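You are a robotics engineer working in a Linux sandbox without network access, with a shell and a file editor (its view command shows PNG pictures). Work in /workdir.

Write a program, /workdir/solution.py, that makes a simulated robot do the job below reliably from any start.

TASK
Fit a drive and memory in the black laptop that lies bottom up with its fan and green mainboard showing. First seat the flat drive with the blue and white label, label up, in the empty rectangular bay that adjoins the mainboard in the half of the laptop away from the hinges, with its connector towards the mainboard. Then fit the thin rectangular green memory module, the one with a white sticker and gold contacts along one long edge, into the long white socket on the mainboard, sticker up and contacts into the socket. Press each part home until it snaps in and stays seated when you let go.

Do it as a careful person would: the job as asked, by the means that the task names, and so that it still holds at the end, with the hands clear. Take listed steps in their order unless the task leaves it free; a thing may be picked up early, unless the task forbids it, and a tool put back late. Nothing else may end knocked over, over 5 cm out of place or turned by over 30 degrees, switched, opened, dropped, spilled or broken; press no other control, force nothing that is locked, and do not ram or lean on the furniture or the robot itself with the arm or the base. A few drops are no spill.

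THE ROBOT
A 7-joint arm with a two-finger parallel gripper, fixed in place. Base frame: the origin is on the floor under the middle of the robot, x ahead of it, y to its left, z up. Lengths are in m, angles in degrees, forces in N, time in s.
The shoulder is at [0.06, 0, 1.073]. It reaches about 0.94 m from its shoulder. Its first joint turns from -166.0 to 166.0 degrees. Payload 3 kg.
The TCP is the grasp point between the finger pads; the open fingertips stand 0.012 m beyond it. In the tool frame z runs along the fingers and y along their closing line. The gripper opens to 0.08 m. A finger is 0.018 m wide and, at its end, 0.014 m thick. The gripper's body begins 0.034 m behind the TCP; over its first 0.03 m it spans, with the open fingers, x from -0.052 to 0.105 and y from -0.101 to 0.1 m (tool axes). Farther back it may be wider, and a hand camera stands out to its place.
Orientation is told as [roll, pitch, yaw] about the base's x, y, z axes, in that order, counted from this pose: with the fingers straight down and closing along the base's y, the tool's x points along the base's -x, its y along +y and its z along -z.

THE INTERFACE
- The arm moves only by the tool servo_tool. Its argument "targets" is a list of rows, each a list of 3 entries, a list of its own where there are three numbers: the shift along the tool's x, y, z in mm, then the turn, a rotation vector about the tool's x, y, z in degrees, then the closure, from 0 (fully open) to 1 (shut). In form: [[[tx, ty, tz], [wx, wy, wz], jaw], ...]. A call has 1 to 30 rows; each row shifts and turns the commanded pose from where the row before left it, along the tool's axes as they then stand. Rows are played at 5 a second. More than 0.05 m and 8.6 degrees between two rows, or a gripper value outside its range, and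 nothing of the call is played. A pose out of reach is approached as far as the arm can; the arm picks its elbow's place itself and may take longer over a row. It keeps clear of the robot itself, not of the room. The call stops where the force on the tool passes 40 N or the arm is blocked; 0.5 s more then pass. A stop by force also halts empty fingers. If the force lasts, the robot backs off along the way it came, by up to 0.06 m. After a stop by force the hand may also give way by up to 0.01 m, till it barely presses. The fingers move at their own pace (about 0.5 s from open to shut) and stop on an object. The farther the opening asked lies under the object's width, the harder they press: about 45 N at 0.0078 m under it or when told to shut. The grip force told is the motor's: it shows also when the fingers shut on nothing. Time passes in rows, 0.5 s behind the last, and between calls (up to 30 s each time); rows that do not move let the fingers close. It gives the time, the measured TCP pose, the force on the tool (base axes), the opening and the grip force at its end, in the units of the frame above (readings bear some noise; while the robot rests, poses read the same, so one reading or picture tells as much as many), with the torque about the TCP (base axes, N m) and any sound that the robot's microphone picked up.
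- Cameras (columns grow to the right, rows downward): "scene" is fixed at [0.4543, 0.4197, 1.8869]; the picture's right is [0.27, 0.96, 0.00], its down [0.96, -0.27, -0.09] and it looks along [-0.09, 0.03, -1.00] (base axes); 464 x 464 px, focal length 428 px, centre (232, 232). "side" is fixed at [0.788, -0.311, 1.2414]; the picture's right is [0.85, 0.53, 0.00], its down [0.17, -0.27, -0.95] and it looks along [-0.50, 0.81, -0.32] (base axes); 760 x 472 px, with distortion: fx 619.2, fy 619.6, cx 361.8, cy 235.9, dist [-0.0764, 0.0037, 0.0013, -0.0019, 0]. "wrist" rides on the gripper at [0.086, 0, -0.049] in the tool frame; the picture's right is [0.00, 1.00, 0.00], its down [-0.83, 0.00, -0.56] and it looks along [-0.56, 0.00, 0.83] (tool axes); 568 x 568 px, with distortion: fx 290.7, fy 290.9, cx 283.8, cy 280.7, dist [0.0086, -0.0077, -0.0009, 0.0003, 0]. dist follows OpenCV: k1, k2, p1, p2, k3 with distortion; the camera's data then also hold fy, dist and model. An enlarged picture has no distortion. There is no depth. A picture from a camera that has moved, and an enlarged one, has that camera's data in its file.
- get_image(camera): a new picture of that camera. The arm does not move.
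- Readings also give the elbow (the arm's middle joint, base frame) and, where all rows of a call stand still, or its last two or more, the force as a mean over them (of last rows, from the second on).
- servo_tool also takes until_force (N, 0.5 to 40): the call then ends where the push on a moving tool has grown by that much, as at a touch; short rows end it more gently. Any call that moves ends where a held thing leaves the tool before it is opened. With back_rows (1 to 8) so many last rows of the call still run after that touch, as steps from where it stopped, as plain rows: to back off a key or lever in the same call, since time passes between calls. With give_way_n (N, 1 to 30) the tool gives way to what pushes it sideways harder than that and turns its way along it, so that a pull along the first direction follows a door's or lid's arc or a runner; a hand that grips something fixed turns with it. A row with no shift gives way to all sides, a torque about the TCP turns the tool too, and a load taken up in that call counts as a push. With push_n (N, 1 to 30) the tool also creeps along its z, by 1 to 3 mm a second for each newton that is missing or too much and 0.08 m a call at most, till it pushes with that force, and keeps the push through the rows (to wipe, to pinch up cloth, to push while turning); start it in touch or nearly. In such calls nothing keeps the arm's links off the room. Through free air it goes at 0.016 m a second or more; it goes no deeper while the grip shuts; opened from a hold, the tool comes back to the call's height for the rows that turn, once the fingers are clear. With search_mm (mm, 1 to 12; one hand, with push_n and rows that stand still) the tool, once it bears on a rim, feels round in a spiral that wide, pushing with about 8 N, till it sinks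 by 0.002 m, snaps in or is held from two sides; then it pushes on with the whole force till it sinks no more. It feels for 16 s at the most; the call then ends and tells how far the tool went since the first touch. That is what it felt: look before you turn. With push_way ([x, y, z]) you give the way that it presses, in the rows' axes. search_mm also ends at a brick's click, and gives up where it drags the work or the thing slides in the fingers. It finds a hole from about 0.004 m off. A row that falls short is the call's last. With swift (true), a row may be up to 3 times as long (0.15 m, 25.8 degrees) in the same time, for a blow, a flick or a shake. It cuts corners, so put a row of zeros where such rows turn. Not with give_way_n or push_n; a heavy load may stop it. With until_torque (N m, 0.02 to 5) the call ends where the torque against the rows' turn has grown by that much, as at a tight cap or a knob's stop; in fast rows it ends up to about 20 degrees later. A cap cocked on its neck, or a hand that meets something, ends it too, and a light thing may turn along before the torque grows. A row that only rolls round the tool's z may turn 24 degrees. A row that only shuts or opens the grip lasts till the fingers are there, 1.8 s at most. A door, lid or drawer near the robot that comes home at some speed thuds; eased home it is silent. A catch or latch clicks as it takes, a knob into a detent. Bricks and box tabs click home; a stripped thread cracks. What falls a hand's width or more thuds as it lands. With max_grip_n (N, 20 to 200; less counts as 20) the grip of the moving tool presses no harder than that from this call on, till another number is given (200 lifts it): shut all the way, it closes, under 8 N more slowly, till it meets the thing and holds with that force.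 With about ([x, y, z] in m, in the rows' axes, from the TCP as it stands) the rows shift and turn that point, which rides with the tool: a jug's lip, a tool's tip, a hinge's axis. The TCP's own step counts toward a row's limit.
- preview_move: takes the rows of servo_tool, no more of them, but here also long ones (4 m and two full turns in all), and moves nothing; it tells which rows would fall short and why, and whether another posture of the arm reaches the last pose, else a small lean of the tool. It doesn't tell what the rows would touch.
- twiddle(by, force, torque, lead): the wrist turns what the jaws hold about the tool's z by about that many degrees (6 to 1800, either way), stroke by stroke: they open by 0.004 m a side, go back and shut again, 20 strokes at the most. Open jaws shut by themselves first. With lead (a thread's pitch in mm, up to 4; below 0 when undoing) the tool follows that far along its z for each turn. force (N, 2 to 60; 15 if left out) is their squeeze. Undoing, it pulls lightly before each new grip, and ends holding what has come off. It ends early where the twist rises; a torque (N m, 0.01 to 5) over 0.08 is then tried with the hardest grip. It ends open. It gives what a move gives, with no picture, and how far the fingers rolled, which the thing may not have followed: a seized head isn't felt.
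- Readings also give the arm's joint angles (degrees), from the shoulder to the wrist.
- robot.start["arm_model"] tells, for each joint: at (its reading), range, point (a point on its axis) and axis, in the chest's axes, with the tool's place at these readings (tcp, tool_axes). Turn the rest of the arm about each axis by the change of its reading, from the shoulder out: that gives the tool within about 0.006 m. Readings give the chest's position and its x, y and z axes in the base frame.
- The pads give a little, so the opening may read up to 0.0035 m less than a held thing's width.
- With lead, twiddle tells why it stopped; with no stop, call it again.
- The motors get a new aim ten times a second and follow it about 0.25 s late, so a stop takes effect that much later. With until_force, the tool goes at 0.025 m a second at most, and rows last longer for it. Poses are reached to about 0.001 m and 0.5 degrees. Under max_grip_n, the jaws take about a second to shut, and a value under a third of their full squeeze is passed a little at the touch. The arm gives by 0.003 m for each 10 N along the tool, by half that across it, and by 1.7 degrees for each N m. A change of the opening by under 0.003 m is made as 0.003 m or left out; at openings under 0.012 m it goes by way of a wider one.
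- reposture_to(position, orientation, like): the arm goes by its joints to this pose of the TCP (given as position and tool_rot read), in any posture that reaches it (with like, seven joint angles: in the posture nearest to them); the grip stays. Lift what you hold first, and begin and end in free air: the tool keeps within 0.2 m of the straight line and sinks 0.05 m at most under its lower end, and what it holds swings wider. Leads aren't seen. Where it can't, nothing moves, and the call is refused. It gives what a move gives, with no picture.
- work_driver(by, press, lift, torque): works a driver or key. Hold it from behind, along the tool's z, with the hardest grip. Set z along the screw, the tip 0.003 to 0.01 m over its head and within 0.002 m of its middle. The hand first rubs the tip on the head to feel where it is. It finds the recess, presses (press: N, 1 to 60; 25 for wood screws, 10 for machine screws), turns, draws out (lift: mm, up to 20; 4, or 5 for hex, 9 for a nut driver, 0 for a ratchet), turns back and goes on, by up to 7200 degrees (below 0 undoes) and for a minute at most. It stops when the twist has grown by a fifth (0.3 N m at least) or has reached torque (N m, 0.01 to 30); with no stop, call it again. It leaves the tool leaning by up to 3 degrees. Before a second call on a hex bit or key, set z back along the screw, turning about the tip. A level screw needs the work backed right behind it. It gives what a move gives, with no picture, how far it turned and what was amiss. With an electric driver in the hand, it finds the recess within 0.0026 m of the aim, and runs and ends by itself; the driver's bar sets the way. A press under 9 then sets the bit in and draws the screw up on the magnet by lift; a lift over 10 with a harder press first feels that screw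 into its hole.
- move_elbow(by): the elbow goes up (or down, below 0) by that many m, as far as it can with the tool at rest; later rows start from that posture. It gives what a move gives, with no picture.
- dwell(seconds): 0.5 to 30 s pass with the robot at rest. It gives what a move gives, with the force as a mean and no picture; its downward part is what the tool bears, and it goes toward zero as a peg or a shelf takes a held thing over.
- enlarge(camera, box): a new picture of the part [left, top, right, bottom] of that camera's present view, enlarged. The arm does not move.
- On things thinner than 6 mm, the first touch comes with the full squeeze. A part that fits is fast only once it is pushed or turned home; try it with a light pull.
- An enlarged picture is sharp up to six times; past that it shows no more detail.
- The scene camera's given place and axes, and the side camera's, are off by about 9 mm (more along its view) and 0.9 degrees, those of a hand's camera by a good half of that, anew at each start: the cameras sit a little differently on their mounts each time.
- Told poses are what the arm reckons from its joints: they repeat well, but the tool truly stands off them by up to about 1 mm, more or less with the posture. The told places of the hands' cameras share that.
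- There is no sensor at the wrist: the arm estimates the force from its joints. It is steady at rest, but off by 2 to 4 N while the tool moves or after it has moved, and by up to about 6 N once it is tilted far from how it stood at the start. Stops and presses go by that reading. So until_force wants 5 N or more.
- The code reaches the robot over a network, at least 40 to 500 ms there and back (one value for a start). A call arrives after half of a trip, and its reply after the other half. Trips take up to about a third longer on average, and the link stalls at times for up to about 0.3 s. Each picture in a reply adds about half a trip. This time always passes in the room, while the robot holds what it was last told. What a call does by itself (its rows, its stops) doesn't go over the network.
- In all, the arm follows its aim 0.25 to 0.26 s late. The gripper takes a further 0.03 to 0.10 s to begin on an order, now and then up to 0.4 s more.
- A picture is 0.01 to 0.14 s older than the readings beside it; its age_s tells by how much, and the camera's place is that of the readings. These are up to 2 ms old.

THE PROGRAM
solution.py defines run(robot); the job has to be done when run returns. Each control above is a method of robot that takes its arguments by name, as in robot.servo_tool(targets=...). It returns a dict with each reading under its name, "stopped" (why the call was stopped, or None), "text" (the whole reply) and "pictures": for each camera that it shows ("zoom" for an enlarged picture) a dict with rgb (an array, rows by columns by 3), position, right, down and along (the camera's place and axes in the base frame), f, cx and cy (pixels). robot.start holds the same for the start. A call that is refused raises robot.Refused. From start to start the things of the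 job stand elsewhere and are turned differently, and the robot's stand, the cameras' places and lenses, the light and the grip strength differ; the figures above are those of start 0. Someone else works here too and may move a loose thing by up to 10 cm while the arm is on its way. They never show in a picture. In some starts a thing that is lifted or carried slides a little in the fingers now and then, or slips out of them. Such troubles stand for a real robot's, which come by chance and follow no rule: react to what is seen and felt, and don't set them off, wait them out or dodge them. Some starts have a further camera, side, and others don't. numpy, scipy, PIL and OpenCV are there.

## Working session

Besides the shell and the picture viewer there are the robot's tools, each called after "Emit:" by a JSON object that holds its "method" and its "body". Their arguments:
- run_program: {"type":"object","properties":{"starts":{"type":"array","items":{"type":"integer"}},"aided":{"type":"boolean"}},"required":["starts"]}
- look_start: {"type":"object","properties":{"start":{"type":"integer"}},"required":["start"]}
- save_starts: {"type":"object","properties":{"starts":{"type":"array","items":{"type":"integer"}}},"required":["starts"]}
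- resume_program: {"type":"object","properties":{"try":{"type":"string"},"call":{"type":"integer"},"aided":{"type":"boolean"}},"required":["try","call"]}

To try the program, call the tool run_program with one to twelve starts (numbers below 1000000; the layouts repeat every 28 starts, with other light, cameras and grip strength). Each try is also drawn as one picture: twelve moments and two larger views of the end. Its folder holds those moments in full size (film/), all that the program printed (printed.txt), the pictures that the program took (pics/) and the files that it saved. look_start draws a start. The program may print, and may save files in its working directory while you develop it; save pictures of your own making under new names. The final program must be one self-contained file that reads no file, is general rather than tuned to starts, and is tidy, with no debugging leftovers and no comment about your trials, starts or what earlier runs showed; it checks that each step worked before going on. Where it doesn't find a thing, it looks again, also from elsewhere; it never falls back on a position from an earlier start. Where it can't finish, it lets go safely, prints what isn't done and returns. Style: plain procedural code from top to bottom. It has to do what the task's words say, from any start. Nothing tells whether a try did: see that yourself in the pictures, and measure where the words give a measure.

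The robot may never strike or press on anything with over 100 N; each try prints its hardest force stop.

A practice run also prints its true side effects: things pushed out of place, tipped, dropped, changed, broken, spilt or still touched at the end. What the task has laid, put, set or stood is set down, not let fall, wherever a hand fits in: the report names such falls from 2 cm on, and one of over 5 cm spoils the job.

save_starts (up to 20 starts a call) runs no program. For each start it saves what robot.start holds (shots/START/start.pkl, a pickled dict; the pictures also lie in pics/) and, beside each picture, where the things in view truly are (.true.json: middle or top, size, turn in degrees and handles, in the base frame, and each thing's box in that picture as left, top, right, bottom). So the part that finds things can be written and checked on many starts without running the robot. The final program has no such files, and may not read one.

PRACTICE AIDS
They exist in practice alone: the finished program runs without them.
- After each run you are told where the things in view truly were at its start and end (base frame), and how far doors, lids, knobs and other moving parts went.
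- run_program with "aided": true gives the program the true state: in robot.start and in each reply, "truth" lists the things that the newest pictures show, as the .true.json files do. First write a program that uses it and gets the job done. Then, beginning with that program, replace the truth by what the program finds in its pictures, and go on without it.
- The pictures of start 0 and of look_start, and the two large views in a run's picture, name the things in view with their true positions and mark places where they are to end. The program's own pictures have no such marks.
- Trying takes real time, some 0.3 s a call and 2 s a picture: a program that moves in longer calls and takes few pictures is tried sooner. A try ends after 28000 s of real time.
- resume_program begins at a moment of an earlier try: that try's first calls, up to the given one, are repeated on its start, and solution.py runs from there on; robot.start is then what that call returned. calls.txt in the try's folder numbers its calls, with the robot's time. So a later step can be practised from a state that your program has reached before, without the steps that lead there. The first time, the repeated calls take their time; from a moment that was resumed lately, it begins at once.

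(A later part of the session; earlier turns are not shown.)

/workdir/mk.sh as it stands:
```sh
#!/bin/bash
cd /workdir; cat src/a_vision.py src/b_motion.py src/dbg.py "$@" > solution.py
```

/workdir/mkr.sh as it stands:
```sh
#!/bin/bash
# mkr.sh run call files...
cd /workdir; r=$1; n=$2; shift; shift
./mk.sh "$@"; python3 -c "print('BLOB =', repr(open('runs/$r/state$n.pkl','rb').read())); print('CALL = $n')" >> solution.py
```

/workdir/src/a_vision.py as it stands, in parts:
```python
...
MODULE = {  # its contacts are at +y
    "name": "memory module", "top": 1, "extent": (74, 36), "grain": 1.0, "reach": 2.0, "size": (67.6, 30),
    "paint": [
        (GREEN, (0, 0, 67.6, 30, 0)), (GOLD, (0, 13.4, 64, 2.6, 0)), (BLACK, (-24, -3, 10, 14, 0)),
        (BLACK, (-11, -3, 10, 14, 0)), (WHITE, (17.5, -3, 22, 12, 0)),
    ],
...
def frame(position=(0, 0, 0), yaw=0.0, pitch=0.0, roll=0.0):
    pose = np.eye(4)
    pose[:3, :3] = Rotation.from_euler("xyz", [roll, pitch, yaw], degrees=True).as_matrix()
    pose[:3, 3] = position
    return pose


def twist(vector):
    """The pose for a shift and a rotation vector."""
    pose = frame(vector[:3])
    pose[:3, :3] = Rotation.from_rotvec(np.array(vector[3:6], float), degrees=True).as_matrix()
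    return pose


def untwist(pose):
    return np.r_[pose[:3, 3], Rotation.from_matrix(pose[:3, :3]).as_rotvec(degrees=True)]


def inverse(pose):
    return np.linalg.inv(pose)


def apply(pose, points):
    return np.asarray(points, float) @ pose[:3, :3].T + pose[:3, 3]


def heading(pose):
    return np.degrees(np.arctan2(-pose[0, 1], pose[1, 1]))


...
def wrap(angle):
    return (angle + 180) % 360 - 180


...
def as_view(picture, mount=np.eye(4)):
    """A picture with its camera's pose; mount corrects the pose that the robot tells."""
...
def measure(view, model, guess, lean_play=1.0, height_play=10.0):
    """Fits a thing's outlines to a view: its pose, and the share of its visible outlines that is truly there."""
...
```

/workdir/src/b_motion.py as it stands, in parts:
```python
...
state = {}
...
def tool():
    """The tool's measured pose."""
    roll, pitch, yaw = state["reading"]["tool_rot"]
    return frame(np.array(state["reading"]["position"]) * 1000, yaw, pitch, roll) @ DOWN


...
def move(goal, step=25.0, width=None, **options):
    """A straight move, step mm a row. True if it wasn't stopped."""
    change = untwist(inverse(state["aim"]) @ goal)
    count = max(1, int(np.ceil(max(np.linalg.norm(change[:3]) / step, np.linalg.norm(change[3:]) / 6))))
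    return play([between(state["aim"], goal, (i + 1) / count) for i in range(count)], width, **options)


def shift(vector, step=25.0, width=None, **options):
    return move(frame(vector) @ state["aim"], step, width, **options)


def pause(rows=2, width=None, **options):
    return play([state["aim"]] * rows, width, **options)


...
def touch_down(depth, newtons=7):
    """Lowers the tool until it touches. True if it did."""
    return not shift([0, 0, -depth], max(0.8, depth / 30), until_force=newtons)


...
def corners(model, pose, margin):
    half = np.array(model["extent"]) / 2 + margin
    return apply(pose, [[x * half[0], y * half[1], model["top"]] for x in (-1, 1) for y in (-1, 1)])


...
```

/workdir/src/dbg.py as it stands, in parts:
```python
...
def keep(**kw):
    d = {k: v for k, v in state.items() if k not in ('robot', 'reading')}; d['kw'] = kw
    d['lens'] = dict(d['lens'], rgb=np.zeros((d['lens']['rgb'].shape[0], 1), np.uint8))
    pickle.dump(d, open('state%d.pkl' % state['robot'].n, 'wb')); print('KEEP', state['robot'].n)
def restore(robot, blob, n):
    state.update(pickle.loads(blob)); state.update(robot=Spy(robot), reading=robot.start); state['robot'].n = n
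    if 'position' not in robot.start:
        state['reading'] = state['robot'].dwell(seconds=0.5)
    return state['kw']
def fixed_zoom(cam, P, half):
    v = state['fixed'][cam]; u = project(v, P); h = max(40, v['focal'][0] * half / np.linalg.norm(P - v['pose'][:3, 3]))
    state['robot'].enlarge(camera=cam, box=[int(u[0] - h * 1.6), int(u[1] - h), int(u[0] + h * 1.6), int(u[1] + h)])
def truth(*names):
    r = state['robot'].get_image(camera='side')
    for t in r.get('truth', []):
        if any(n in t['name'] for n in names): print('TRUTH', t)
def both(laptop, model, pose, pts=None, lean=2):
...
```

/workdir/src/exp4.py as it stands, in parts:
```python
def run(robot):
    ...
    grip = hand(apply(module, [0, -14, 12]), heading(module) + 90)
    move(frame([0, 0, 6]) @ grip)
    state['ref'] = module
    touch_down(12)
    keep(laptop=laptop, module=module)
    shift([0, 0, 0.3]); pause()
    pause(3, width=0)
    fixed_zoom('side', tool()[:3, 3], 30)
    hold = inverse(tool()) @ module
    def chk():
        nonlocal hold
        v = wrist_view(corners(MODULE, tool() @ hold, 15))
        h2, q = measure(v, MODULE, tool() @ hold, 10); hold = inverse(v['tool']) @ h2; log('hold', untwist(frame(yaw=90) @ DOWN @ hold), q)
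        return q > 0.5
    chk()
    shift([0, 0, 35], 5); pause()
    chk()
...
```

View /tmp/m.png

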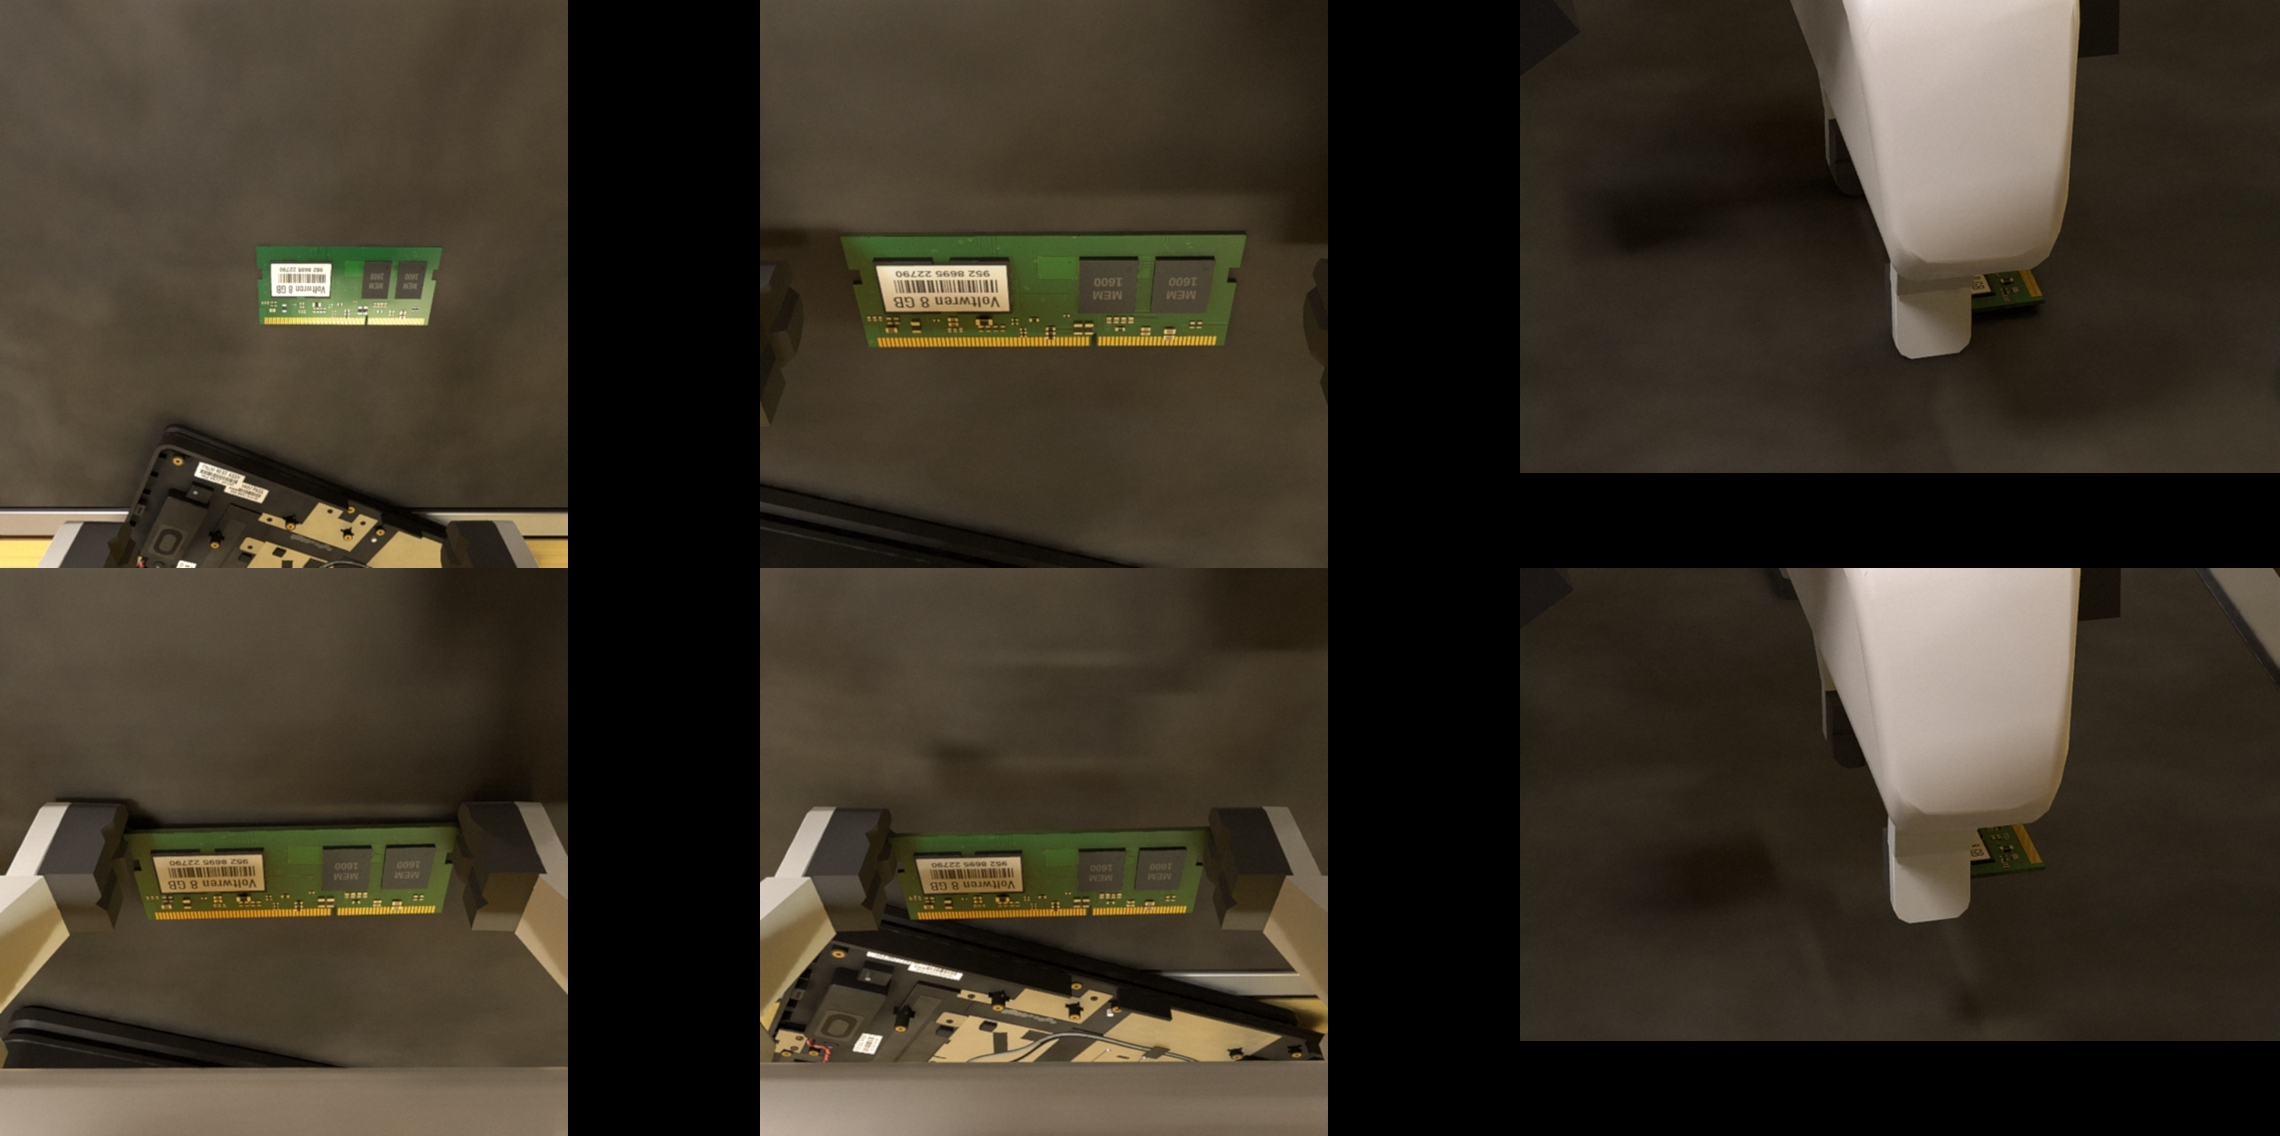

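View /workdir/runs/011_start0/film.png

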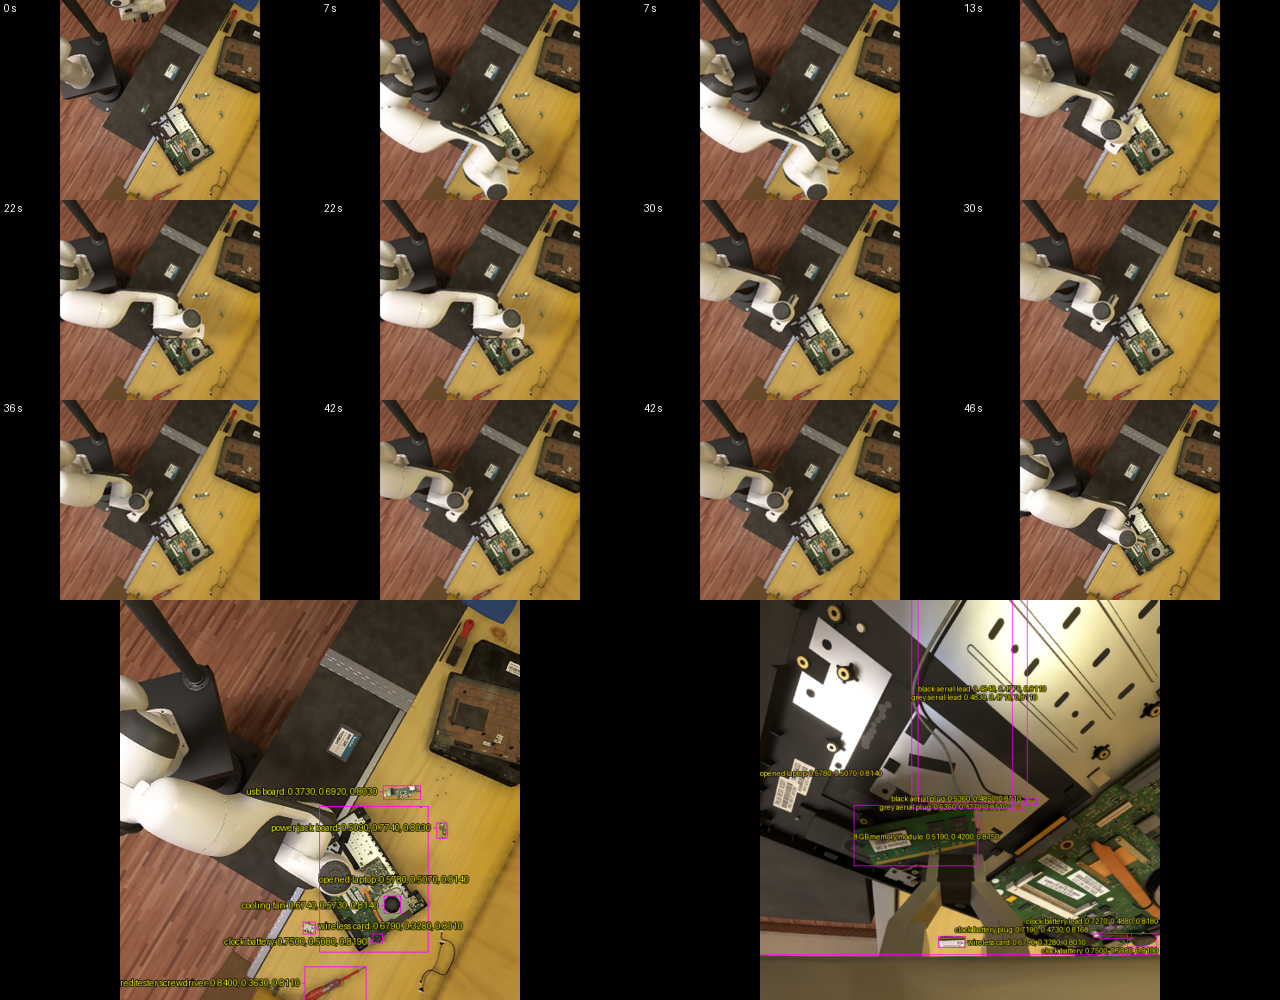

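```bash
cd /workdir && cat runs/011_start0/pics/024_zoom.json | head -c 900; ls runs/011_start0/pics/ | tail -12; cat runs/011_start0/pics/024_zoom.true.json 2>/dev/null | head -c 900; cat > dev/ld.py <<'E'
import json, numpy as np, cv2
exec(open('/workdir/src/a_vision.py').read())
np.set_printoptions(precision=2, suppress=True, linewidth=200)
def load(path, mount=np.eye(4)):
    j = json.load(open(path.replace('.png', '.json')))
    j['rgb'] = cv2.imread(path)[..., ::-1]
    return as_view(j, mount)
E
python3 - <<'E'
exec(open('/workdir/dev/ld.py').read())
m=twist([2.02,3.92,-9.02,0.29,0.06,0.25])
for f,z0 in (('024',0),('028',35)):
  v=load('/workdir/runs/011_start0/pics/%s_zoom.png'%f,m)
  M=frame([352.86,354.08,800],-45.3)
  for dz in (0,2,4,6,8):
    p,q=measure(v,MODULE,frame([0,0,z0+dz])@M,10); p,q=measure(v,MODULE,p,10)
    print(f,dz,untwist(inverse(M)@p),q)
E
```

```text
{"position": [0.2812, 0.2841, 0.8619], "right": [-0.7041, 0.7101, 0.0029], "down": [0.5895, 0.5822, 0.56], "along": [0.396, 0.396, -0.8285], "f": 531.6, "cx": 302.2, "cy": 88.8, "age_s": 0.046}014_zoom.json
014_zoom.png
016_zoom.json
016_zoom.png
023_zoom.json
023_zoom.png
024_zoom.json
024_zoom.png
028_zoom.json
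028_zoom.png
029_zoom.json
029_zoom.png
024 0 [-1.06 -3.57  1.91  0.28 -1.13  0.11] 0.28703703703703703
024 2 [-1.05  0.63  1.83  0.89 -0.95  0.16] 0.8333333333333334
024 4 [-1.05  0.63  1.83  0.89 -0.95  0.16] 0.8333333333333334
024 6 [  1.64  -2.12   6.39 -10.3    1.44   5.04] 0.3611111111111111
024 8 [ 0.96  0.99  7.48  6.65 -2.98 -2.62] 0.19444444444444445
028 0 [-1.04 -1.77 36.83 -5.12 -1.01  0.41] 0.35185185185185186
028 2 [-0.93  0.47 36.73  0.88 -1.07  0.09] 0.8148148148148148
028 4 [-0.93  0.47 36.74  0.79 -1.06  0.03] 0.8055555555555556
028 6 [-1.02  7.11 36.47 -1.82 -0.7   1.09] 0.21296296296296297
028 8 [-0.71 -3.09 44.67  4.51 -5.69 -6.69] 0.16666666666666666
```

```bash
cd /workdir && python3 - <<'E'
import cv2,numpy as np
a=cv2.imread('runs/011_start0/pics/023_zoom.png')[200:400,330:570]
b=cv2.imread('runs/011_start0/pics/024_zoom.png')[210:410,0:240]
g=lambda i:(255*(cv2.resize(i,None,fx=3.5,fy=3.5,interpolation=cv2.INTER_CUBIC)/255.)**0.55).astype(np.uint8)
cv2.imwrite('/tmp/m.png',np.hstack([g(a),g(b)]))
E
```

```text
(no output)
```

View /tmp/m.png

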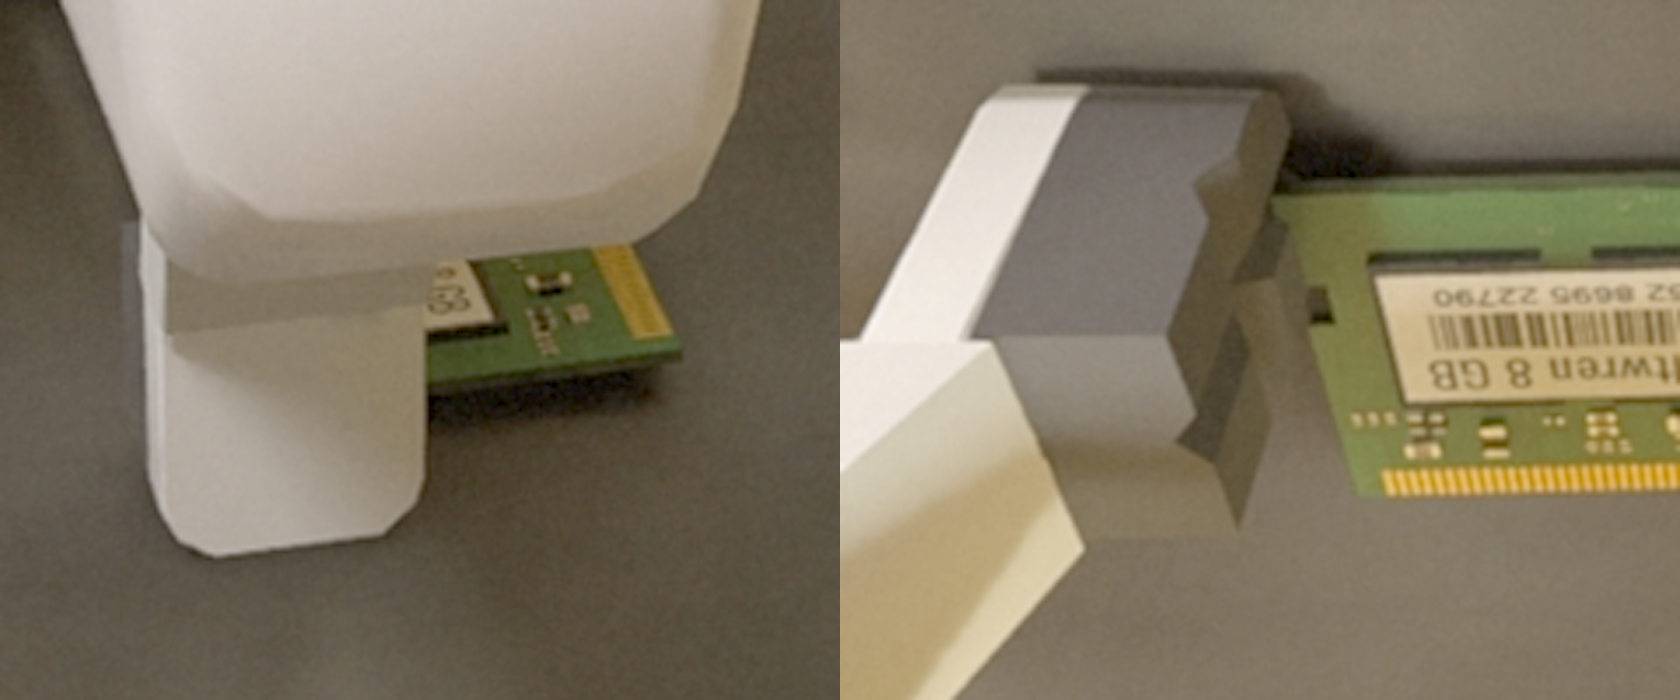

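```bash
cd /workdir && sed -i 's/    hold = inverse(tool()) @ module/    hold = inverse(tool()) @ module @ frame([0, 0, 1.8])/' src/exp4.py && ./mk.sh src/exp4.py && python3 - <<'E'
import json
exec(open('/workdir/dev/ld.py').read())
L=json.load(open('/workdir/dev/layouts.json'))
for k,v in L.items():
    lp=frame(np.r_[np.array(v['L'])*1000,800],v['yaw'])
    s=apply(lp,[-36.4,36,0]); b=apply(lp,[80,21,0])
    az=lambda p:np.degrees(np.arctan2(p[1],p[0]-60)); r=lambda p:np.hypot(p[0]-60,p[1])
    M=np.r_[np.array(v['M'])*1000,800]
    print(k,v['yaw'],'socket r %.0f wt(+90) %.0f | bay r %.0f wt %.0f | M r %.0f'%(r(s),wrap(v['yaw']+90-az(s)-45),r(b),wrap(v['yaw']+180-az(b)-45), r(M)), apply(inverse(lp),M)[:2].round(), wrap(-45-v['yaw']))
E
```

```text
0 -162.0 socket r 743 wt(+90) -158 | bay r 644 wt -73 | M r 460 [261.  76.] 117.0
1 -148.0 socket r 802 wt(+90) -149 | bay r 694 wt -62 | M r 467 [318.  34.] 103.0
2 52.0 socket r 674 wt(+90) 49 | bay r 791 wt 140 | M r 508 [-205.   16.] -97.0
3 148.0 socket r 631 wt(+90) 150 | bay r 625 wt -130 | M r 460 [ 69. 188.] 167.0
4 139.0 socket r 683 wt(+90) 135 | bay r 707 wt -144 | M r 516 [ 22. 206.] 176.0
5 -46.0 socket r 722 wt(+90) -46 | bay r 715 wt 54 | M r 407 [ -28. -278.] 1.0
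6 -146.0 socket r 811 wt(+90) -151 | bay r 704 wt -64 | M r 516 [264.  66.] 101.0
7 -67.0 socket r 585 wt(+90) -75 | bay r 522 wt 25 | M r 418 [  18. -127.] 22.0
8 33.0 socket r 663 wt(+90) 28 | bay r 772 wt 121 | M r 467 [-242.   25.] -78.0
9 -167.0 socket r 761 wt(+90) -167 | bay r 674 wt -83 | M r 467 [271. 117.] 122.0
10 50.0 socket r 579 wt(+90) 52 | bay r 696 wt 142 | M r 409 [-202.  110.] -95.0
11 45.0 socket r 668 wt(+90) 38 | bay r 783 wt 130 | M r 418 [-292.   49.] -90.0
12 28.0 socket r 640 wt(+90) 21 | bay r 742 wt 115 | M r 409 [-242.  -68.] -73.0
13 -150.0 socket r 668 wt(+90) -143 | bay r 556 wt -57 | M r 460 [193. -27.] 105.0
14 -149.0 socket r 714 wt(+90) -143 | bay r 602 wt -56 | M r 458 [224.  36.] 104.0
15 -141.0 socket r 702 wt(+90) -145 | bay r 591 wt -58 | M r 467 [211.  12.] 96.0
16 143.0 socket r 678 wt(+90) 151 | bay r 671 wt -129 | M r 508 [ 71. 186.] 172.0
17 23.0 socket r 699 wt(+90) 19 | bay r 800 wt 113 | M r 460 [-256.  -61.] -68.0
18 30.0 socket r 611 wt(+90) 22 | bay r 715 wt 117 | M r 418 [-228.  -11.] -75.0
19 -147.0 socket r 804 wt(+90) -141 | bay r 691 wt -53 | M r 509 [276. -30.] 102.0
20 116.0 socket r 726 wt(+90) 118 | bay r 782 wt -160 | M r 509 [-49. 262.] -161.0
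21 -102.0 socket r 789 wt(+90) -101 | bay r 686 wt -7 | M r 409 [ 253. -219.] 57.0
22 119.0 socket r 626 wt(+90) 119 | bay r 680 wt -160 | M r 460 [-39. 209.] -164.0
23 -41.0 socket r 678 wt(+90) -47 | bay r 670 wt 53 | M r 409 [ -31. -232.] -4.0
24 -129.0 socket r 702 wt(+90) -125 | bay r 585 wt -35 | M r 458 [201. -28.] 84.0
25 50.0 socket r 680 wt(+90) 44 | bay r 797 wt 135 | M r 516 [-203.   75.] -95.0
26 56.0 socket r 653 wt(+90) 56 | bay r 770 wt 146 | M r 460 [-219.  118.] -101.0
27 36.0 socket r 654 wt(+90) 40 | bay r 769 wt 132 | M r 458 [-235.   42.] -81.0
```

Emit:
{"method": "run_program", "body": {"starts": [5,8,23], "aided": true}}

```text
start 5: the program ran to its end; ended at 44 s after 27 calls; force stops 0; side effects: memory module is still touched; picture: runs/012_start5/film.png
truly, at the start (base frame, m): opened laptop middle [0.573, 0.456, 0.814], turned -46.0 degrees; 8 GB memory module middle [0.353, 0.283, 0.801], turned -45.0 degrees; wireless card middle [0.679, 0.258, 0.801], turned -33.0 degrees; black aerial lead middle [0.642, 0.385, 0.811]; grey aerial lead middle [0.647, 0.387, 0.811]; cooling fan middle [0.471, 0.512, 0.814], turned to -0.0 degrees (shut 0.0, open 360.0); laptop lid middle [0.579, 0.462, 0.803], turned to -0.0 degrees (shut 0.0, open 135.0); 480 GB drive middle [0.184, 0.495, 0.803], turned -45.0 degrees; clock battery middle [0.495, 0.609, 0.819], turned -46.0 degrees
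truly, at the end (base frame, m): opened laptop middle [0.573, 0.456, 0.814], turned -46.0 degrees; 8 GB memory module middle [0.583, 0.515, 0.833], turned -45.0 degrees; laptop lid middle [0.579, 0.462, 0.803], turned to -0.0 degrees (shut 0.0, open 135.0); black aerial plug middle [0.611, 0.428, 0.811], turned -21.0 degrees; grey aerial plug middle [0.618, 0.431, 0.811], turned -14.0 degrees; clock battery plug middle [0.54, 0.597, 0.816], turned -46.0 degrees; cooling fan middle [0.471, 0.512, 0.814], turned to -0.0 degrees (shut 0.0, open 360.0); clock battery lead middle [0.523, 0.598, 0.818]; clock battery middle [0.495, 0.609, 0.819], turned -46.0 degrees; black aerial lead middle [0.642, 0.385, 0.811]; grey aerial lead middle [0.647, 0.387, 0.811]; power jack board middle [0.509, 0.704, 0.803], turned -113.0 degrees; usb board middle [0.373, 0.622, 0.803], turned 174.0 degrees; small mainboard plug middle [0.787, 0.62, 0.801], turned -13.0 degrees; wide mainboard plug middle [0.816, 0.612, 0.801], turned -29.0 degrees; wireless card middle [0.679, 0.258, 0.801], turned -33.0 degrees
truly, parts that move: cooling fan turns from 0 (shut) to 360 (open) degrees: -0 at the start, -0 to -0 on the way, -0 at the end; laptop lid turns from 0 (shut) to 135 (open) degrees: -0 at the start, -0 to -0 on the way, -0 at the end
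 #1 t4 B [632.3 436.9 973.5] [-0.1, 14.8, -29.3] F [-0.9  0.6 -1.1] w80.0 g0 q4 72 q7 60   
sight laptop [567.35 453.7  792.42  -0.14   0.25 -46.  ] 0.99 0.55
 #3 t10 B [548.8 420.1 990.3] [0.1, -15.0, 40.4] F [-0.7  1.  -2. ] w80.0 g0 q4 116 q7 4   
sight laptop [573.44 452.1  791.22  -0.33   0.16 -46.04] 0.97 0.63
 #5 t14 B [ 595.8  423.8 1054.4] [-0.1, 0.0, 80.1] F [-0.4  1.5 -1.3] w80.0 g0 q4 86 q7 -37   
sight laptop [573.98 451.44 791.63  -0.3   -0.1  -46.02] 0.97 0.63
 #7 t19 B [566.1 478.1 964.9] [-0.3, 14.9, 150.0] F [0.2 0.8 0.7] w80.0 g0 q4 92 q7 -86   
sight laptop [576.   453.99 792.07  -0.03  -0.14 -46.02] 0.99 0.63
calibrate [  1.63   4.85  -5.6   -0.22   0.22  -0.22 571.77 453.75 799.21 -45.73] 0.36
 #9 t27 B [368.7 299.7 900. ] [-0.1, 0.1, 45.2] F [ 0.4  2.  -0.6] w80.0 g0 q4 150 q7 -2   
sight memory module [352.64 281.88 799.89   0.22  -0.24 -45.07] 0.94 0.82
 #11 t29 B [342.9 272.2 822.2] [-0.1, 0.1, 44.7] F [ 0.   0.1 -1.4] w80.0 g0 q4 157 q7 5   
sight memory module [352.71 282.11 799.45   0.07  -0.04 -45.17] 0.96 0.79
 #13 t30 B [343.3 272.5 817.2] [-0.1, 0.1, 44.7] F [ 0.4  1.  -0.9] w80.0 g0 q4 157 q7 6   
 #14 t33 L [  0.2 -13.3  12.9] [-0.1, 0.1, 44.8] F [-0.8  0.1 -1.3] w80.0 g0 q4 156 q7 7 {'until_force': 7} stopped in row 11: F changed by as much as was asked; line 
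KEEP 14
 #15 t33 L [  0.2 -13.3  13. ] [-0.1, 0.1, 44.8] F [-1.1  0.1 -1.4] w80.0 g0 q4 156 q7 7   
 #16 t34 L [  0.2 -13.3  13. ] [-0.1, 0.1, 44.8] F [-1.1 -0.1 -1.4] w80.0 g0 q4 156 q7 7   
 #17 t36 L [  0.1 -13.2  13. ] [-0.1, 0.1, 44.8] F [-1.3  0.3 -2.2] w66.5 g35 q4 156 q7 7   
hold [  0.76  14.63 -11.21   0.25   0.92  -0.46] 0.99
 #20 t38 L [ -0.1 -13.7  47.8] [-0.1, 0.1, 44.8] F [-1.6 -0.9 -0.8] w66.5 g35 q4 158 q7 1   
 #21 t39 L [ -0.1 -13.6  47.8] [-0.1, 0.1, 44.8] F [-1.6 -1.  -0.7] w66.5 g35 q4 158 q7 1   
hold [  0.78  14.63 -11.18   0.23   0.97  -0.42] 0.99
 #24 t43 L [-36.8  35.7  45.4] [-1.1, 0.2, 44.8] F [-2.2 -0.4 -1.1] w66.5 g36 q4 84 q7 7   
laptop [-0.26  0.13 -0.1  -0.04 -0.03 -0.03] 0.99 PART [-35.65  51.8   32.9    4.63  -1.09  -1.74] 0.52
 #26 t44 L [-36.8  35.8  45.5] [-1.1, 0.2, 44.8] F [-2.3 -0.3 -1. ] w66.5 g35 q4 84 q7 7   
KEEP 26
TRUTH {'name': 'opened laptop', 'centre': [0.573, 0.456, 0.814], 'size': [0.34, 0.236, 0.014], 'yaw': -46.0, 'tilt': 0, 'foot_top_z': [0.807, 0.821]}
TRUTH {'name': '8 GB memory module', 'centre': [0.583, 0.515, 0.833], 'size': [0.068, 0.03, 0.002], 'yaw': -45.0, 'tilt': 5, 'foot_top_z': [0.831, 0.836]}

start 8: the program ran to its end; ended at 52 s after 27 calls; force stops 0; side effects: memory module is still touched; picture: runs/012_start8/film.png
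truly, at the start (base frame, m): opened laptop middle [0.534, 0.5, 0.814], turned 33.0 degrees; 480 GB drive middle [0.148, 0.601, 0.803], turned -45.0 degrees; 8 GB memory module middle [0.318, 0.389, 0.801], turned -45.0 degrees; clock battery middle [0.368, 0.454, 0.819], turned 33.0 degrees
truly, at the end (base frame, m): opened laptop middle [0.534, 0.5, 0.814], turned 33.0 degrees; 8 GB memory module middle [0.477, 0.522, 0.834], turned 32.0 degrees; laptop lid middle [0.529, 0.507, 0.803], turned to -0.0 degrees (shut 0.0, open 135.0); black aerial plug middle [0.568, 0.532, 0.811], turned 57.0 degrees; grey aerial plug middle [0.567, 0.54, 0.811], turned 64.0 degrees; clock battery plug middle [0.388, 0.496, 0.816], turned 33.0 degrees; cooling fan middle [0.458, 0.412, 0.814], turned to -0.0 degrees (shut 0.0, open 360.0); clock battery lead middle [0.385, 0.48, 0.818]; clock battery middle [0.368, 0.454, 0.819], turned 33.0 degrees; black aerial lead middle [0.617, 0.554, 0.811]; grey aerial lead middle [0.616, 0.56, 0.811]; wireless card middle [0.643, 0.363, 0.801], turned -33.0 degrees; usb board middle [0.338, 0.728, 0.803], turned 174.0 degrees; small screw middle [0.394, 0.771, 0.802], turned 85.0 degrees; middle top drawer middle [0.432, 0.694, 0.623], slid to 0.0 (shut 0.0, open 0.34); power jack board middle [0.474, 0.81, 0.803], turned -113.0 degrees
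truly, parts that move: laptop lid turns from 0 (shut) to 135 (open) degrees: -0 at the start, -0 to -0 on the way, -0 at the end; cooling fan turns from 0 (shut) to 360 (open) degrees: -0 at the start, -0 to -0 on the way, -0 at the end; right top drawer slides from 0 (shut) to 340 (open) mm: 0 at the start, 0 to 0 on the way, 0 at the end; middle top drawer slides from 0 (shut) to 340 (open) mm: 0 at the start, 0 to 0 on the way, 0 at the end
 B [590.3 496.  974. ] [-0.1, 14.9, -23.6] F [ 1.   1.9 -0.7] w80.1 g0 q4 69 q7 58   
sight laptop [531.8  500.73 801.58   0.21   0.52  33.09] 0.98 0.59
 #3 t12 B [ 489.6  484.  1000.7] [-0.1, -15.0, 48.3] F [ 1.4 -0.1 -0.4] w80.1 g0 q4 115 q7 1   
sight laptop [531.45 496.92 800.18  -0.45   0.43  32.98] 0.99 0.53
 #5 t17 B [ 528.7  492.5 1064.3] [-0.1, 0.0, 88.2] F [ 1.2  0.1 -0.5] w80.1 g0 q4 87 q7 -39   
sight laptop [533.73 495.19 800.73  -0.57   0.    33.04] 0.98 0.63
 #7 t22 B [492.4 540.5 974.5] [-0.1, 15.0, 157.9] F [ 1.2 -0.3  0.2] w80.1 g0 q4 94 q7 -89   
sight laptop [536.43 497.7  801.31  -0.29  -0.45  33.07] 0.99 0.62
calibrate [ -1.05  -0.23   1.85  -0.55   0.11   0.11 534.08 499.17 799.87  33.  ] 0.38
 #9 t30 B [351.9 390.1 900.8] [0.0, 0.0, 45.0] F [ 1.   0.2 -0.4] w80.1 g0 q4 140 q7 9   
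sight memory module [317.39 388.91 800.16   0.73  -0.4  -45.02] 0.98 0.8
 #11 t33 B [307.7 379.1 822.7] [0.0, 0.0, 45.0] F [-0.6  0.7  0.4] w80.1 g0 q4 146 q7 16   
sight memory module [317.68 388.96 799.98   0.11  -0.03 -45.04] 0.96 0.8
 #13 t35 B [307.8 379.7 818.4] [0.0, -0.1, 45.0] F [-0.2  0.7  0.1] w80.1 g0 q4 146 q7 16   
 #14 t38 L [ -0.4 -13.8  12.1] [0.0, 0.0, 45.0] F [ 0.1 -1.9  6.5] w80.1 g0 q4 146 q7 16 {'until_force': 7} stopped in row 12: F changed by as much as was asked; line 
KEEP 14
 #15 t38 L [ -0.4 -13.8  12.1] [0.0, 0.0, 45.0] F [-0.3  0.8 -0.1] w80.1 g0 q4 146 q7 16   
 #16 t40 L [ -0.4 -13.8  12.1] [0.0, 0.0, 45.0] F [-0.1  0.8 -0.2] w80.1 g0 q4 146 q7 16   
 #17 t41 L [ -0.4 -13.8  12.1] [0.0, 0.0, 45.0] F [-0.2  0.8 -0.4] w66.6 g28 q4 146 q7 16   
hold [ -0.2   13.73 -11.     0.46  -0.5    0.04] 0.97
 #20 t44 L [ -0.3 -13.7  47.5] [0.0, 0.0, 45.0] F [-0.2  0.5  0.5] w66.6 g29 q4 146 q7 14   
 #21 t45 L [ -0.4 -13.6  47.4] [0.0, 0.0, 45.0] F [-0.1  0.7  0.4] w66.6 g29 q4 146 q7 14   
hold [ -0.36  14.15 -12.37  -1.32   0.21   1.15] 0.25
 #24 t50 L [-35.9  35.4  47.1] [-0.3, -1.4, 121.8] F [ 0.5  0.  -0.2] w66.6 g29 q4 101 q7 -63   
laptop [-0.15  0.14 -0.24 -0.04 -0.02 -0.02] 0.99 PART [-36.46  49.71  35.01  -0.27   0.74   1.43] 0.5
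 #26 t52 L [-36.   35.3  47.1] [-0.3, -1.4, 121.8] F [ 0.6 -0.  -0.2] w66.6 g28 q4 101 q7 -63   
KEEP 26
TRUTH {'name': 'opened laptop', 'centre': [0.534, 0.5, 0.814], 'size': [0.34, 0.236, 0.014], 'yaw': 33.0, 'tilt': 0, 'foot_top_z': [0.807, 0.821]}
TRUTH {'name': '8 GB memory module', 'centre': [0.477, 0.522, 0.834], 'size': [0.068, 0.03, 0.002], 'yaw': 32.0, 'tilt': 8, 'foot_top_z': [0.831, 0.838]}

start 23: the program ran to its end; ended at 45 s after 27 calls; force stops 0; side effects: memory module is still touched; picture: runs/012_start23/film.png
truly, at the start (base frame, m): opened laptop middle [0.494, 0.473, 0.814], turned -41.0 degrees; 8 GB memory module middle [0.318, 0.318, 0.801], turned -45.0 degrees; cooling fan middle [0.389, 0.522, 0.814], turned to -0.0 degrees (shut 0.0, open 360.0); laptop lid middle [0.5, 0.479, 0.803], turned to -0.0 degrees (shut 0.0, open 135.0); black aerial lead middle [0.568, 0.407, 0.811]; grey aerial lead middle [0.574, 0.41, 0.811]; clock battery lead middle [0.435, 0.611, 0.818]; clock battery middle [0.406, 0.621, 0.819], turned -41.0 degrees; 480 GB drive middle [0.148, 0.53, 0.803], turned -45.0 degrees; wireless card middle [0.643, 0.293, 0.801], turned -33.0 degrees; usb board middle [0.338, 0.657, 0.803], turned 174.0 degrees
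truly, at the end (base frame, m): opened laptop middle [0.494, 0.473, 0.814], turned -41.0 degrees; 8 GB memory module middle [0.5, 0.531, 0.835], turned -42.0 degrees; laptop lid middle [0.5, 0.479, 0.803], turned to -0.0 degrees (shut 0.0, open 135.0); black aerial plug middle [0.534, 0.448, 0.811], turned -17.0 degrees; grey aerial plug middle [0.542, 0.452, 0.811], turned -10.0 degrees; clock battery plug middle [0.452, 0.612, 0.816], turned -41.0 degrees; cooling fan middle [0.389, 0.522, 0.814], turned to -0.0 degrees (shut 0.0, open 360.0); clock battery lead middle [0.435, 0.611, 0.818]; clock battery middle [0.406, 0.621, 0.819], turned -41.0 degrees; black aerial lead middle [0.568, 0.407, 0.811]; grey aerial lead middle [0.574, 0.41, 0.811]; usb board middle [0.338, 0.657, 0.803], turned 174.0 degrees; power jack board middle [0.474, 0.739, 0.803], turned -113.0 degrees; wireless card middle [0.643, 0.293, 0.801], turned -33.0 degrees; small mainboard plug middle [0.752, 0.655, 0.801], turned -13.0 degrees; wide mainboard plug middle [0.78, 0.647, 0.801], turned -29.0 degrees
truly, parts that move: cooling fan turns from 0 (shut) to 360 (open) degrees: -0 at the start, -0 to -0 on the way, -0 at the end; laptop lid turns from 0 (shut) to 135 (open) degrees: -0 at the start, -0 to -0 on the way, -0 at the end; middle top drawer slides from 0 (shut) to 340 (open) mm: 0 at the start, 0 to 0 on the way, 0 at the end
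 #1 t4 B [569.5 457.1 974. ] [0.0, 14.9, -24.9] F [ 1.4 -0.9  0.2] w80.1 g0 q4 84 q7 57   
sight laptop [490.88 470.53 796.32  -0.11   0.33 -41.55] 0.99 0.59
 #3 t10 B [475.  433.8 994.9] [0.1, -14.8, 46.2] F [ 1.7 -0.9 -0.8] w80.1 g0 q4 125 q7 1   
sight laptop [495.19 469.05 795.05  -0.45   0.07 -41.53] 0.97 0.61
 #5 t14 B [ 520.9  442.4 1059. ] [0.2, 0.1, 86.0] F [-0.1 -0.1 -1.7] w80.1 g0 q4 98 q7 -40   
sight laptop [496.3  468.56 795.57  -0.49   0.   -41.55] 0.99 0.62
 #7 t19 B [486.3 494.7 970.1] [-0.1, 14.9, 155.9] F [ 1.7  0.  -1.3] w80.1 g0 q4 104 q7 -88   
sight laptop [497.91 472.03 796.32  -0.19  -0.15 -41.58] 0.99 0.62
calibrate [  2.38   2.47  -2.24  -0.32  -0.1    0.15 494.46 471.38 799.27 -41.72] 0.53
 #9 t27 B [346.5 325.2 900.9] [0.1, 0.2, 45.0] F [ 1.8  0.9 -0.2] w80.1 g0 q4 150 q7 3   
sight memory module [318.38 317.79 800.13   0.48  -0.02 -45.02] 0.96 0.8
 #11 t29 B [308.1 307.9 823.3] [0.2, 0.2, 45.1] F [1.1 0.  0. ] w80.1 g0 q4 156 q7 8   
sight memory module [318.31 318.17 799.68   0.03  -0.05 -45.25] 0.96 0.79
 #13 t30 B [308.3 307.9 818. ] [0.2, 0.1, 44.5] F [ 1.4  0.7 -0.6] w80.1 g0 q4 156 q7 10   
 #14 t33 L [  0.5 -14.3  12.3] [0.1, 0.2, 44.5] F [ 0.6  1.1 -1.4] w80.1 g0 q4 156 q7 10 {'until_force': 7} stopped in row 13: F changed by as much as was asked; line 
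KEEP 14
 #15 t34 L [  0.6 -14.3  12.3] [0.1, 0.1, 44.5] F [ 0.8  1.2 -1.4] w80.1 g0 q4 156 q7 10   
 #16 t35 L [  0.6 -14.3  12.3] [0.1, 0.1, 44.5] F [ 0.6  1.1 -1.1] w80.1 g0 q4 156 q7 10   
 #17 t36 L [  0.5 -14.3  12.4] [0.2, 0.1, 44.5] F [ 0.3  1.1 -0.4] w66.3 g33 q4 156 q7 10   
hold [ -0.04  14.95 -11.56   0.41   0.11  -0.3 ] 0.97
 #20 t39 L [  0.1 -14.5  48.2] [0.2, 0.1, 44.6] F [ 1.1  0.9 -1.1] w66.3 g33 q4 157 q7 7   
 #21 t40 L [  0.1 -14.3  47.9] [0.2, 0.1, 44.5] F [ 0.9  0.8 -1.2] w66.3 g33 q4 157 q7 7   
hold [ -0.06  15.01 -11.6    0.42   0.11  -0.3 ] 0.99
 #24 t44 L [-35.8  34.2  45.7] [-0.3, 0.6, 48.3] F [ 1.1  1.4 -2. ] w66.3 g33 q4 97 q7 7   
laptop [-0.59  0.17 -0.16  0.    0.03 -0.05] 0.99 PART [-34.49  47.59  34.6   -0.19  -0.48  -0.84] 0.96
 #26 t45 L [-35.9  34.1  45.7] [-0.3, 0.6, 48.3] F [ 1.1  1.2 -2.1] w66.3 g33 q4 97 q7 7   
KEEP 26
TRUTH {'name': 'opened laptop', 'centre': [0.494, 0.473, 0.814], 'size': [0.34, 0.236, 0.014], 'yaw': -41.0, 'tilt': 0, 'foot_top_z': [0.807, 0.821]}
TRUTH {'name': '8 GB memory module', 'centre': [0.5, 0.531, 0.835], 'size': [0.068, 0.03, 0.002], 'yaw': -42.0, 'tilt': 0, 'foot_top_z': [0.834, 0.836]}
```

```bash
cd /workdir && cat >> src/dbg.py <<'E'
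def look2(laptop, hold, side=True):
    pause(2)
    l2, h2, v = both(laptop, MODULE, tool() @ hold, corners(MODULE, tool() @ hold, 40), 10)
    if side: fixed_zoom('side', (tool() @ hold)[:3, 3], 30)
    return l2, h2, inverse(v['tool']) @ h2
E
cat > src/exp5.py <<'E'

def run(robot):
    k = restore(robot, BLOB, CALL); laptop, hold = k['laptop'], k['hold']
    l2, h2, hold = look2(laptop, hold, 0)
    for i in range(2):
        move(frame(l2[:3, 3], heading(l2)) @ frame([-36.36, 47.5, 21]) @ inverse(h2) @ state['aim'], 5)
        l2, h2, hold = look2(laptop, hold, 0)
    pause()
    keep(laptop=laptop, hold=hold)
    touch_down(12, 6)
    l2, h2, hold = look2(laptop, hold)
    for i in range(8):
        shift(laptop[:3, 1]);
        if state['snaps']: break
    l2, h2, hold = look2(laptop, hold)
    truth('mem', 'mod', 'RAM', 'opened')
E
./mkr.sh 012_start23 26 src/exp5.py
```

```text
(no output)
```

Emit:
{"method": "resume_program", "body": {"try": "012_start23", "call": 26, "aided": true}}

```text
start 23: the program ran to its end; ended at 62 s after 25 calls; force stops 0; side effects: laptop is still touched; memory module is still touched; picture: runs/013_start23/film.png
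truly, at the start (base frame, m): opened laptop middle [0.494, 0.473, 0.814], turned -41.0 degrees; 8 GB memory module middle [0.318, 0.318, 0.801], turned -45.0 degrees; cooling fan middle [0.389, 0.522, 0.814], turned to -0.0 degrees (shut 0.0, open 360.0); laptop lid middle [0.5, 0.479, 0.803], turned to -0.0 degrees (shut 0.0, open 135.0); black aerial lead middle [0.568, 0.407, 0.811]; grey aerial lead middle [0.574, 0.41, 0.811]; clock battery lead middle [0.435, 0.611, 0.818]; clock battery middle [0.406, 0.621, 0.819], turned -41.0 degrees; 480 GB drive middle [0.148, 0.53, 0.803], turned -45.0 degrees; wireless card middle [0.643, 0.293, 0.801], turned -33.0 degrees; usb board middle [0.338, 0.657, 0.803], turned 174.0 degrees
truly, at the end (base frame, m): opened laptop middle [0.497, 0.476, 0.814], turned -42.0 degrees; 8 GB memory module middle [0.502, 0.536, 0.817], turned -41.0 degrees; laptop lid middle [0.502, 0.482, 0.803], turned to -0.0 degrees (shut 0.0, open 135.0); black aerial plug middle [0.536, 0.451, 0.811], turned -17.0 degrees; grey aerial plug middle [0.544, 0.454, 0.811], turned -10.0 degrees; clock battery plug middle [0.454, 0.615, 0.816], turned -42.0 degrees; cooling fan middle [0.391, 0.525, 0.814], turned to -0.0 degrees (shut 0.0, open 360.0); clock battery lead middle [0.438, 0.614, 0.818]; clock battery middle [0.409, 0.624, 0.819], turned -42.0 degrees; black aerial lead middle [0.57, 0.41, 0.811]; grey aerial lead middle [0.576, 0.412, 0.811]; usb board middle [0.338, 0.657, 0.803], turned 174.0 degrees; power jack board middle [0.474, 0.739, 0.803], turned -113.0 degrees; wireless card middle [0.643, 0.293, 0.801], turned -33.0 degrees; 480 GB drive middle [0.148, 0.53, 0.803], turned -45.0 degrees; brown cloth-wrapped lead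 middle [0.836, 0.603, 0.802]
truly, parts that move: cooling fan turns from 0 (shut) to 360 (open) degrees: -0 at the start, -0 to -0 on the way, -0 at the end; laptop lid turns from 0 (shut) to 135 (open) degrees: -0 at the start, -0 to -0 on the way, -0 at the end
 #27 t46 L [-35.5  33.9  45.7] [-0.3, 0.6, 48.3] F [ 1.1  1.3 -2. ] w66.3 g33 q4 97 q7 7   
laptop [-0.59  0.25 -0.02  0.01  0.01 -0.06] 0.99 PART [-34.52  47.59  34.59  -0.19  -0.36  -0.64] 0.95
 #29 t47 L [-37.3  34.4  33.1] [0.2, 0.4, 49.1] F [-1.1  1.3 -0.3] w66.3 g32 q4 97 q7 6   
 #30 t48 L [-37.5  34.4  33.1] [0.2, 0.4, 49.2] F [-1.   1.5 -0.4] w66.3 g33 q4 97 q7 6   
laptop [-0.68  0.04  0.   -0.05  0.08 -0.05] 0.98 PART [-36.45  49.47  20.99   0.54   0.35   0.74] 0.96
 #32 t49 L [-37.4  32.3  33. ] [-0.3, 0.6, 48.7] F [-0.1  1.8 -0.7] w66.3 g33 q4 97 q7 7   
 #33 t50 L [-37.4  32.2  32.9] [-0.2, 0.6, 48.7] F [-0.2  1.7 -0.8] w66.3 g32 q4 97 q7 7   
laptop [-0.64  0.13  0.08 -0.06  0.02 -0.06] 0.97 PART [-36.36  47.04  21.01  -0.02  -0.17   0.13] 0.99
 #35 t51 L [-37.4  32.2  32.9] [-0.2, 0.6, 48.7] F [-0.   1.7 -0.8] w66.3 g33 q4 97 q7 7   
KEEP 35
 #36 t53 L [-37.6  32.6  28.8] [-0.2, 0.6, 48.7] F [-1.1 -0.2  0.3] w66.3 g33 q4 97 q7 7 {'until_force': 6} stopped in row 8: F changed by as much as was asked; line 
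 #37 t54 L [-37.6  32.7  28.8] [-0.2, 0.6, 48.7] F [-0.9 -0.   0.3] w66.3 g32 q4 97 q7 7   
laptop [-0.64  0.22 -0.27 -0.08  0.04 -0.05] 0.97 PART [-36.48  47.18  17.49   1.98   0.08   0.21] 0.98
 #40 t55 L [-37.4  33.7  29. ] [-0.3, 0.6, 48.7] F [-0.9  2.   0.3] w66.6 g34 q4 97 q7 7   
 #41 t56 L [-37.4  33.8  28.7] [-0.2, 0.6, 48.7] F [-1.   1.4  0.2] w66.3 g33 q4 97 q7 7   
 #42 t56 L [-37.5  34.   28.6] [-0.2, 0.8, 48.6] F [ 0.1 -3.5  1. ] w66.3 g32 q4 96 q7 7   
 #43 t57 L [-37.5  34.1  28.5] [-0.2, 0.8, 48.6] F [-0.5 -7.   2.6] w66.3 g33 q4 96 q7 7   
 #44 t58 L [-37.5  35.8  28.3] [-0.2, 0.8, 48.6] F [ 0.3 -5.2  2.7] w66.3 g32 q4 96 q7 7   
 #45 t59 L [-37.5  36.1  28.4] [-0.2, 1.0, 48.6] F [ 1.  -7.8  3. ] w66.3 g33 q4 96 q7 7   
 #46 t60 L [-37.7  37.5  28. ] [-0.2, 0.9, 48.5] F [ 0.  -4.8  2.6] w66.3 g33 q4 95 q7 7   
 #47 t60 L [-37.8  37.6  28.1] [-0.2, 1.0, 48.5] F [ 0.  -5.9  1.7] w66.3 g33 q4 95 q7 7   
 #48 t61 L [-37.8  37.6  28.1] [-0.2, 1.0, 48.5] F [-0.  -5.8  1.6] w66.3 g33 q4 95 q7 7   
laptop [-0.58  3.76  0.19 -0.06  0.01 -0.22] 0.91 PART [-36.29  49.07  16.82  -0.42  -0.13   0.28] 0.97
TRUTH {'name': 'opened laptop', 'centre': [0.497, 0.476, 0.814], 'size': [0.34, 0.236, 0.014], 'yaw': -42.0, 'tilt': 0, 'foot_top_z': [0.807, 0.821]}
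TRUTH {'name': '8 GB memory module', 'centre': [0.502, 0.536, 0.817], 'size': [0.068, 0.03, 0.002], 'yaw': -41.0, 'tilt': 1, 'foot_top_z': [0.816, 0.819]}
```

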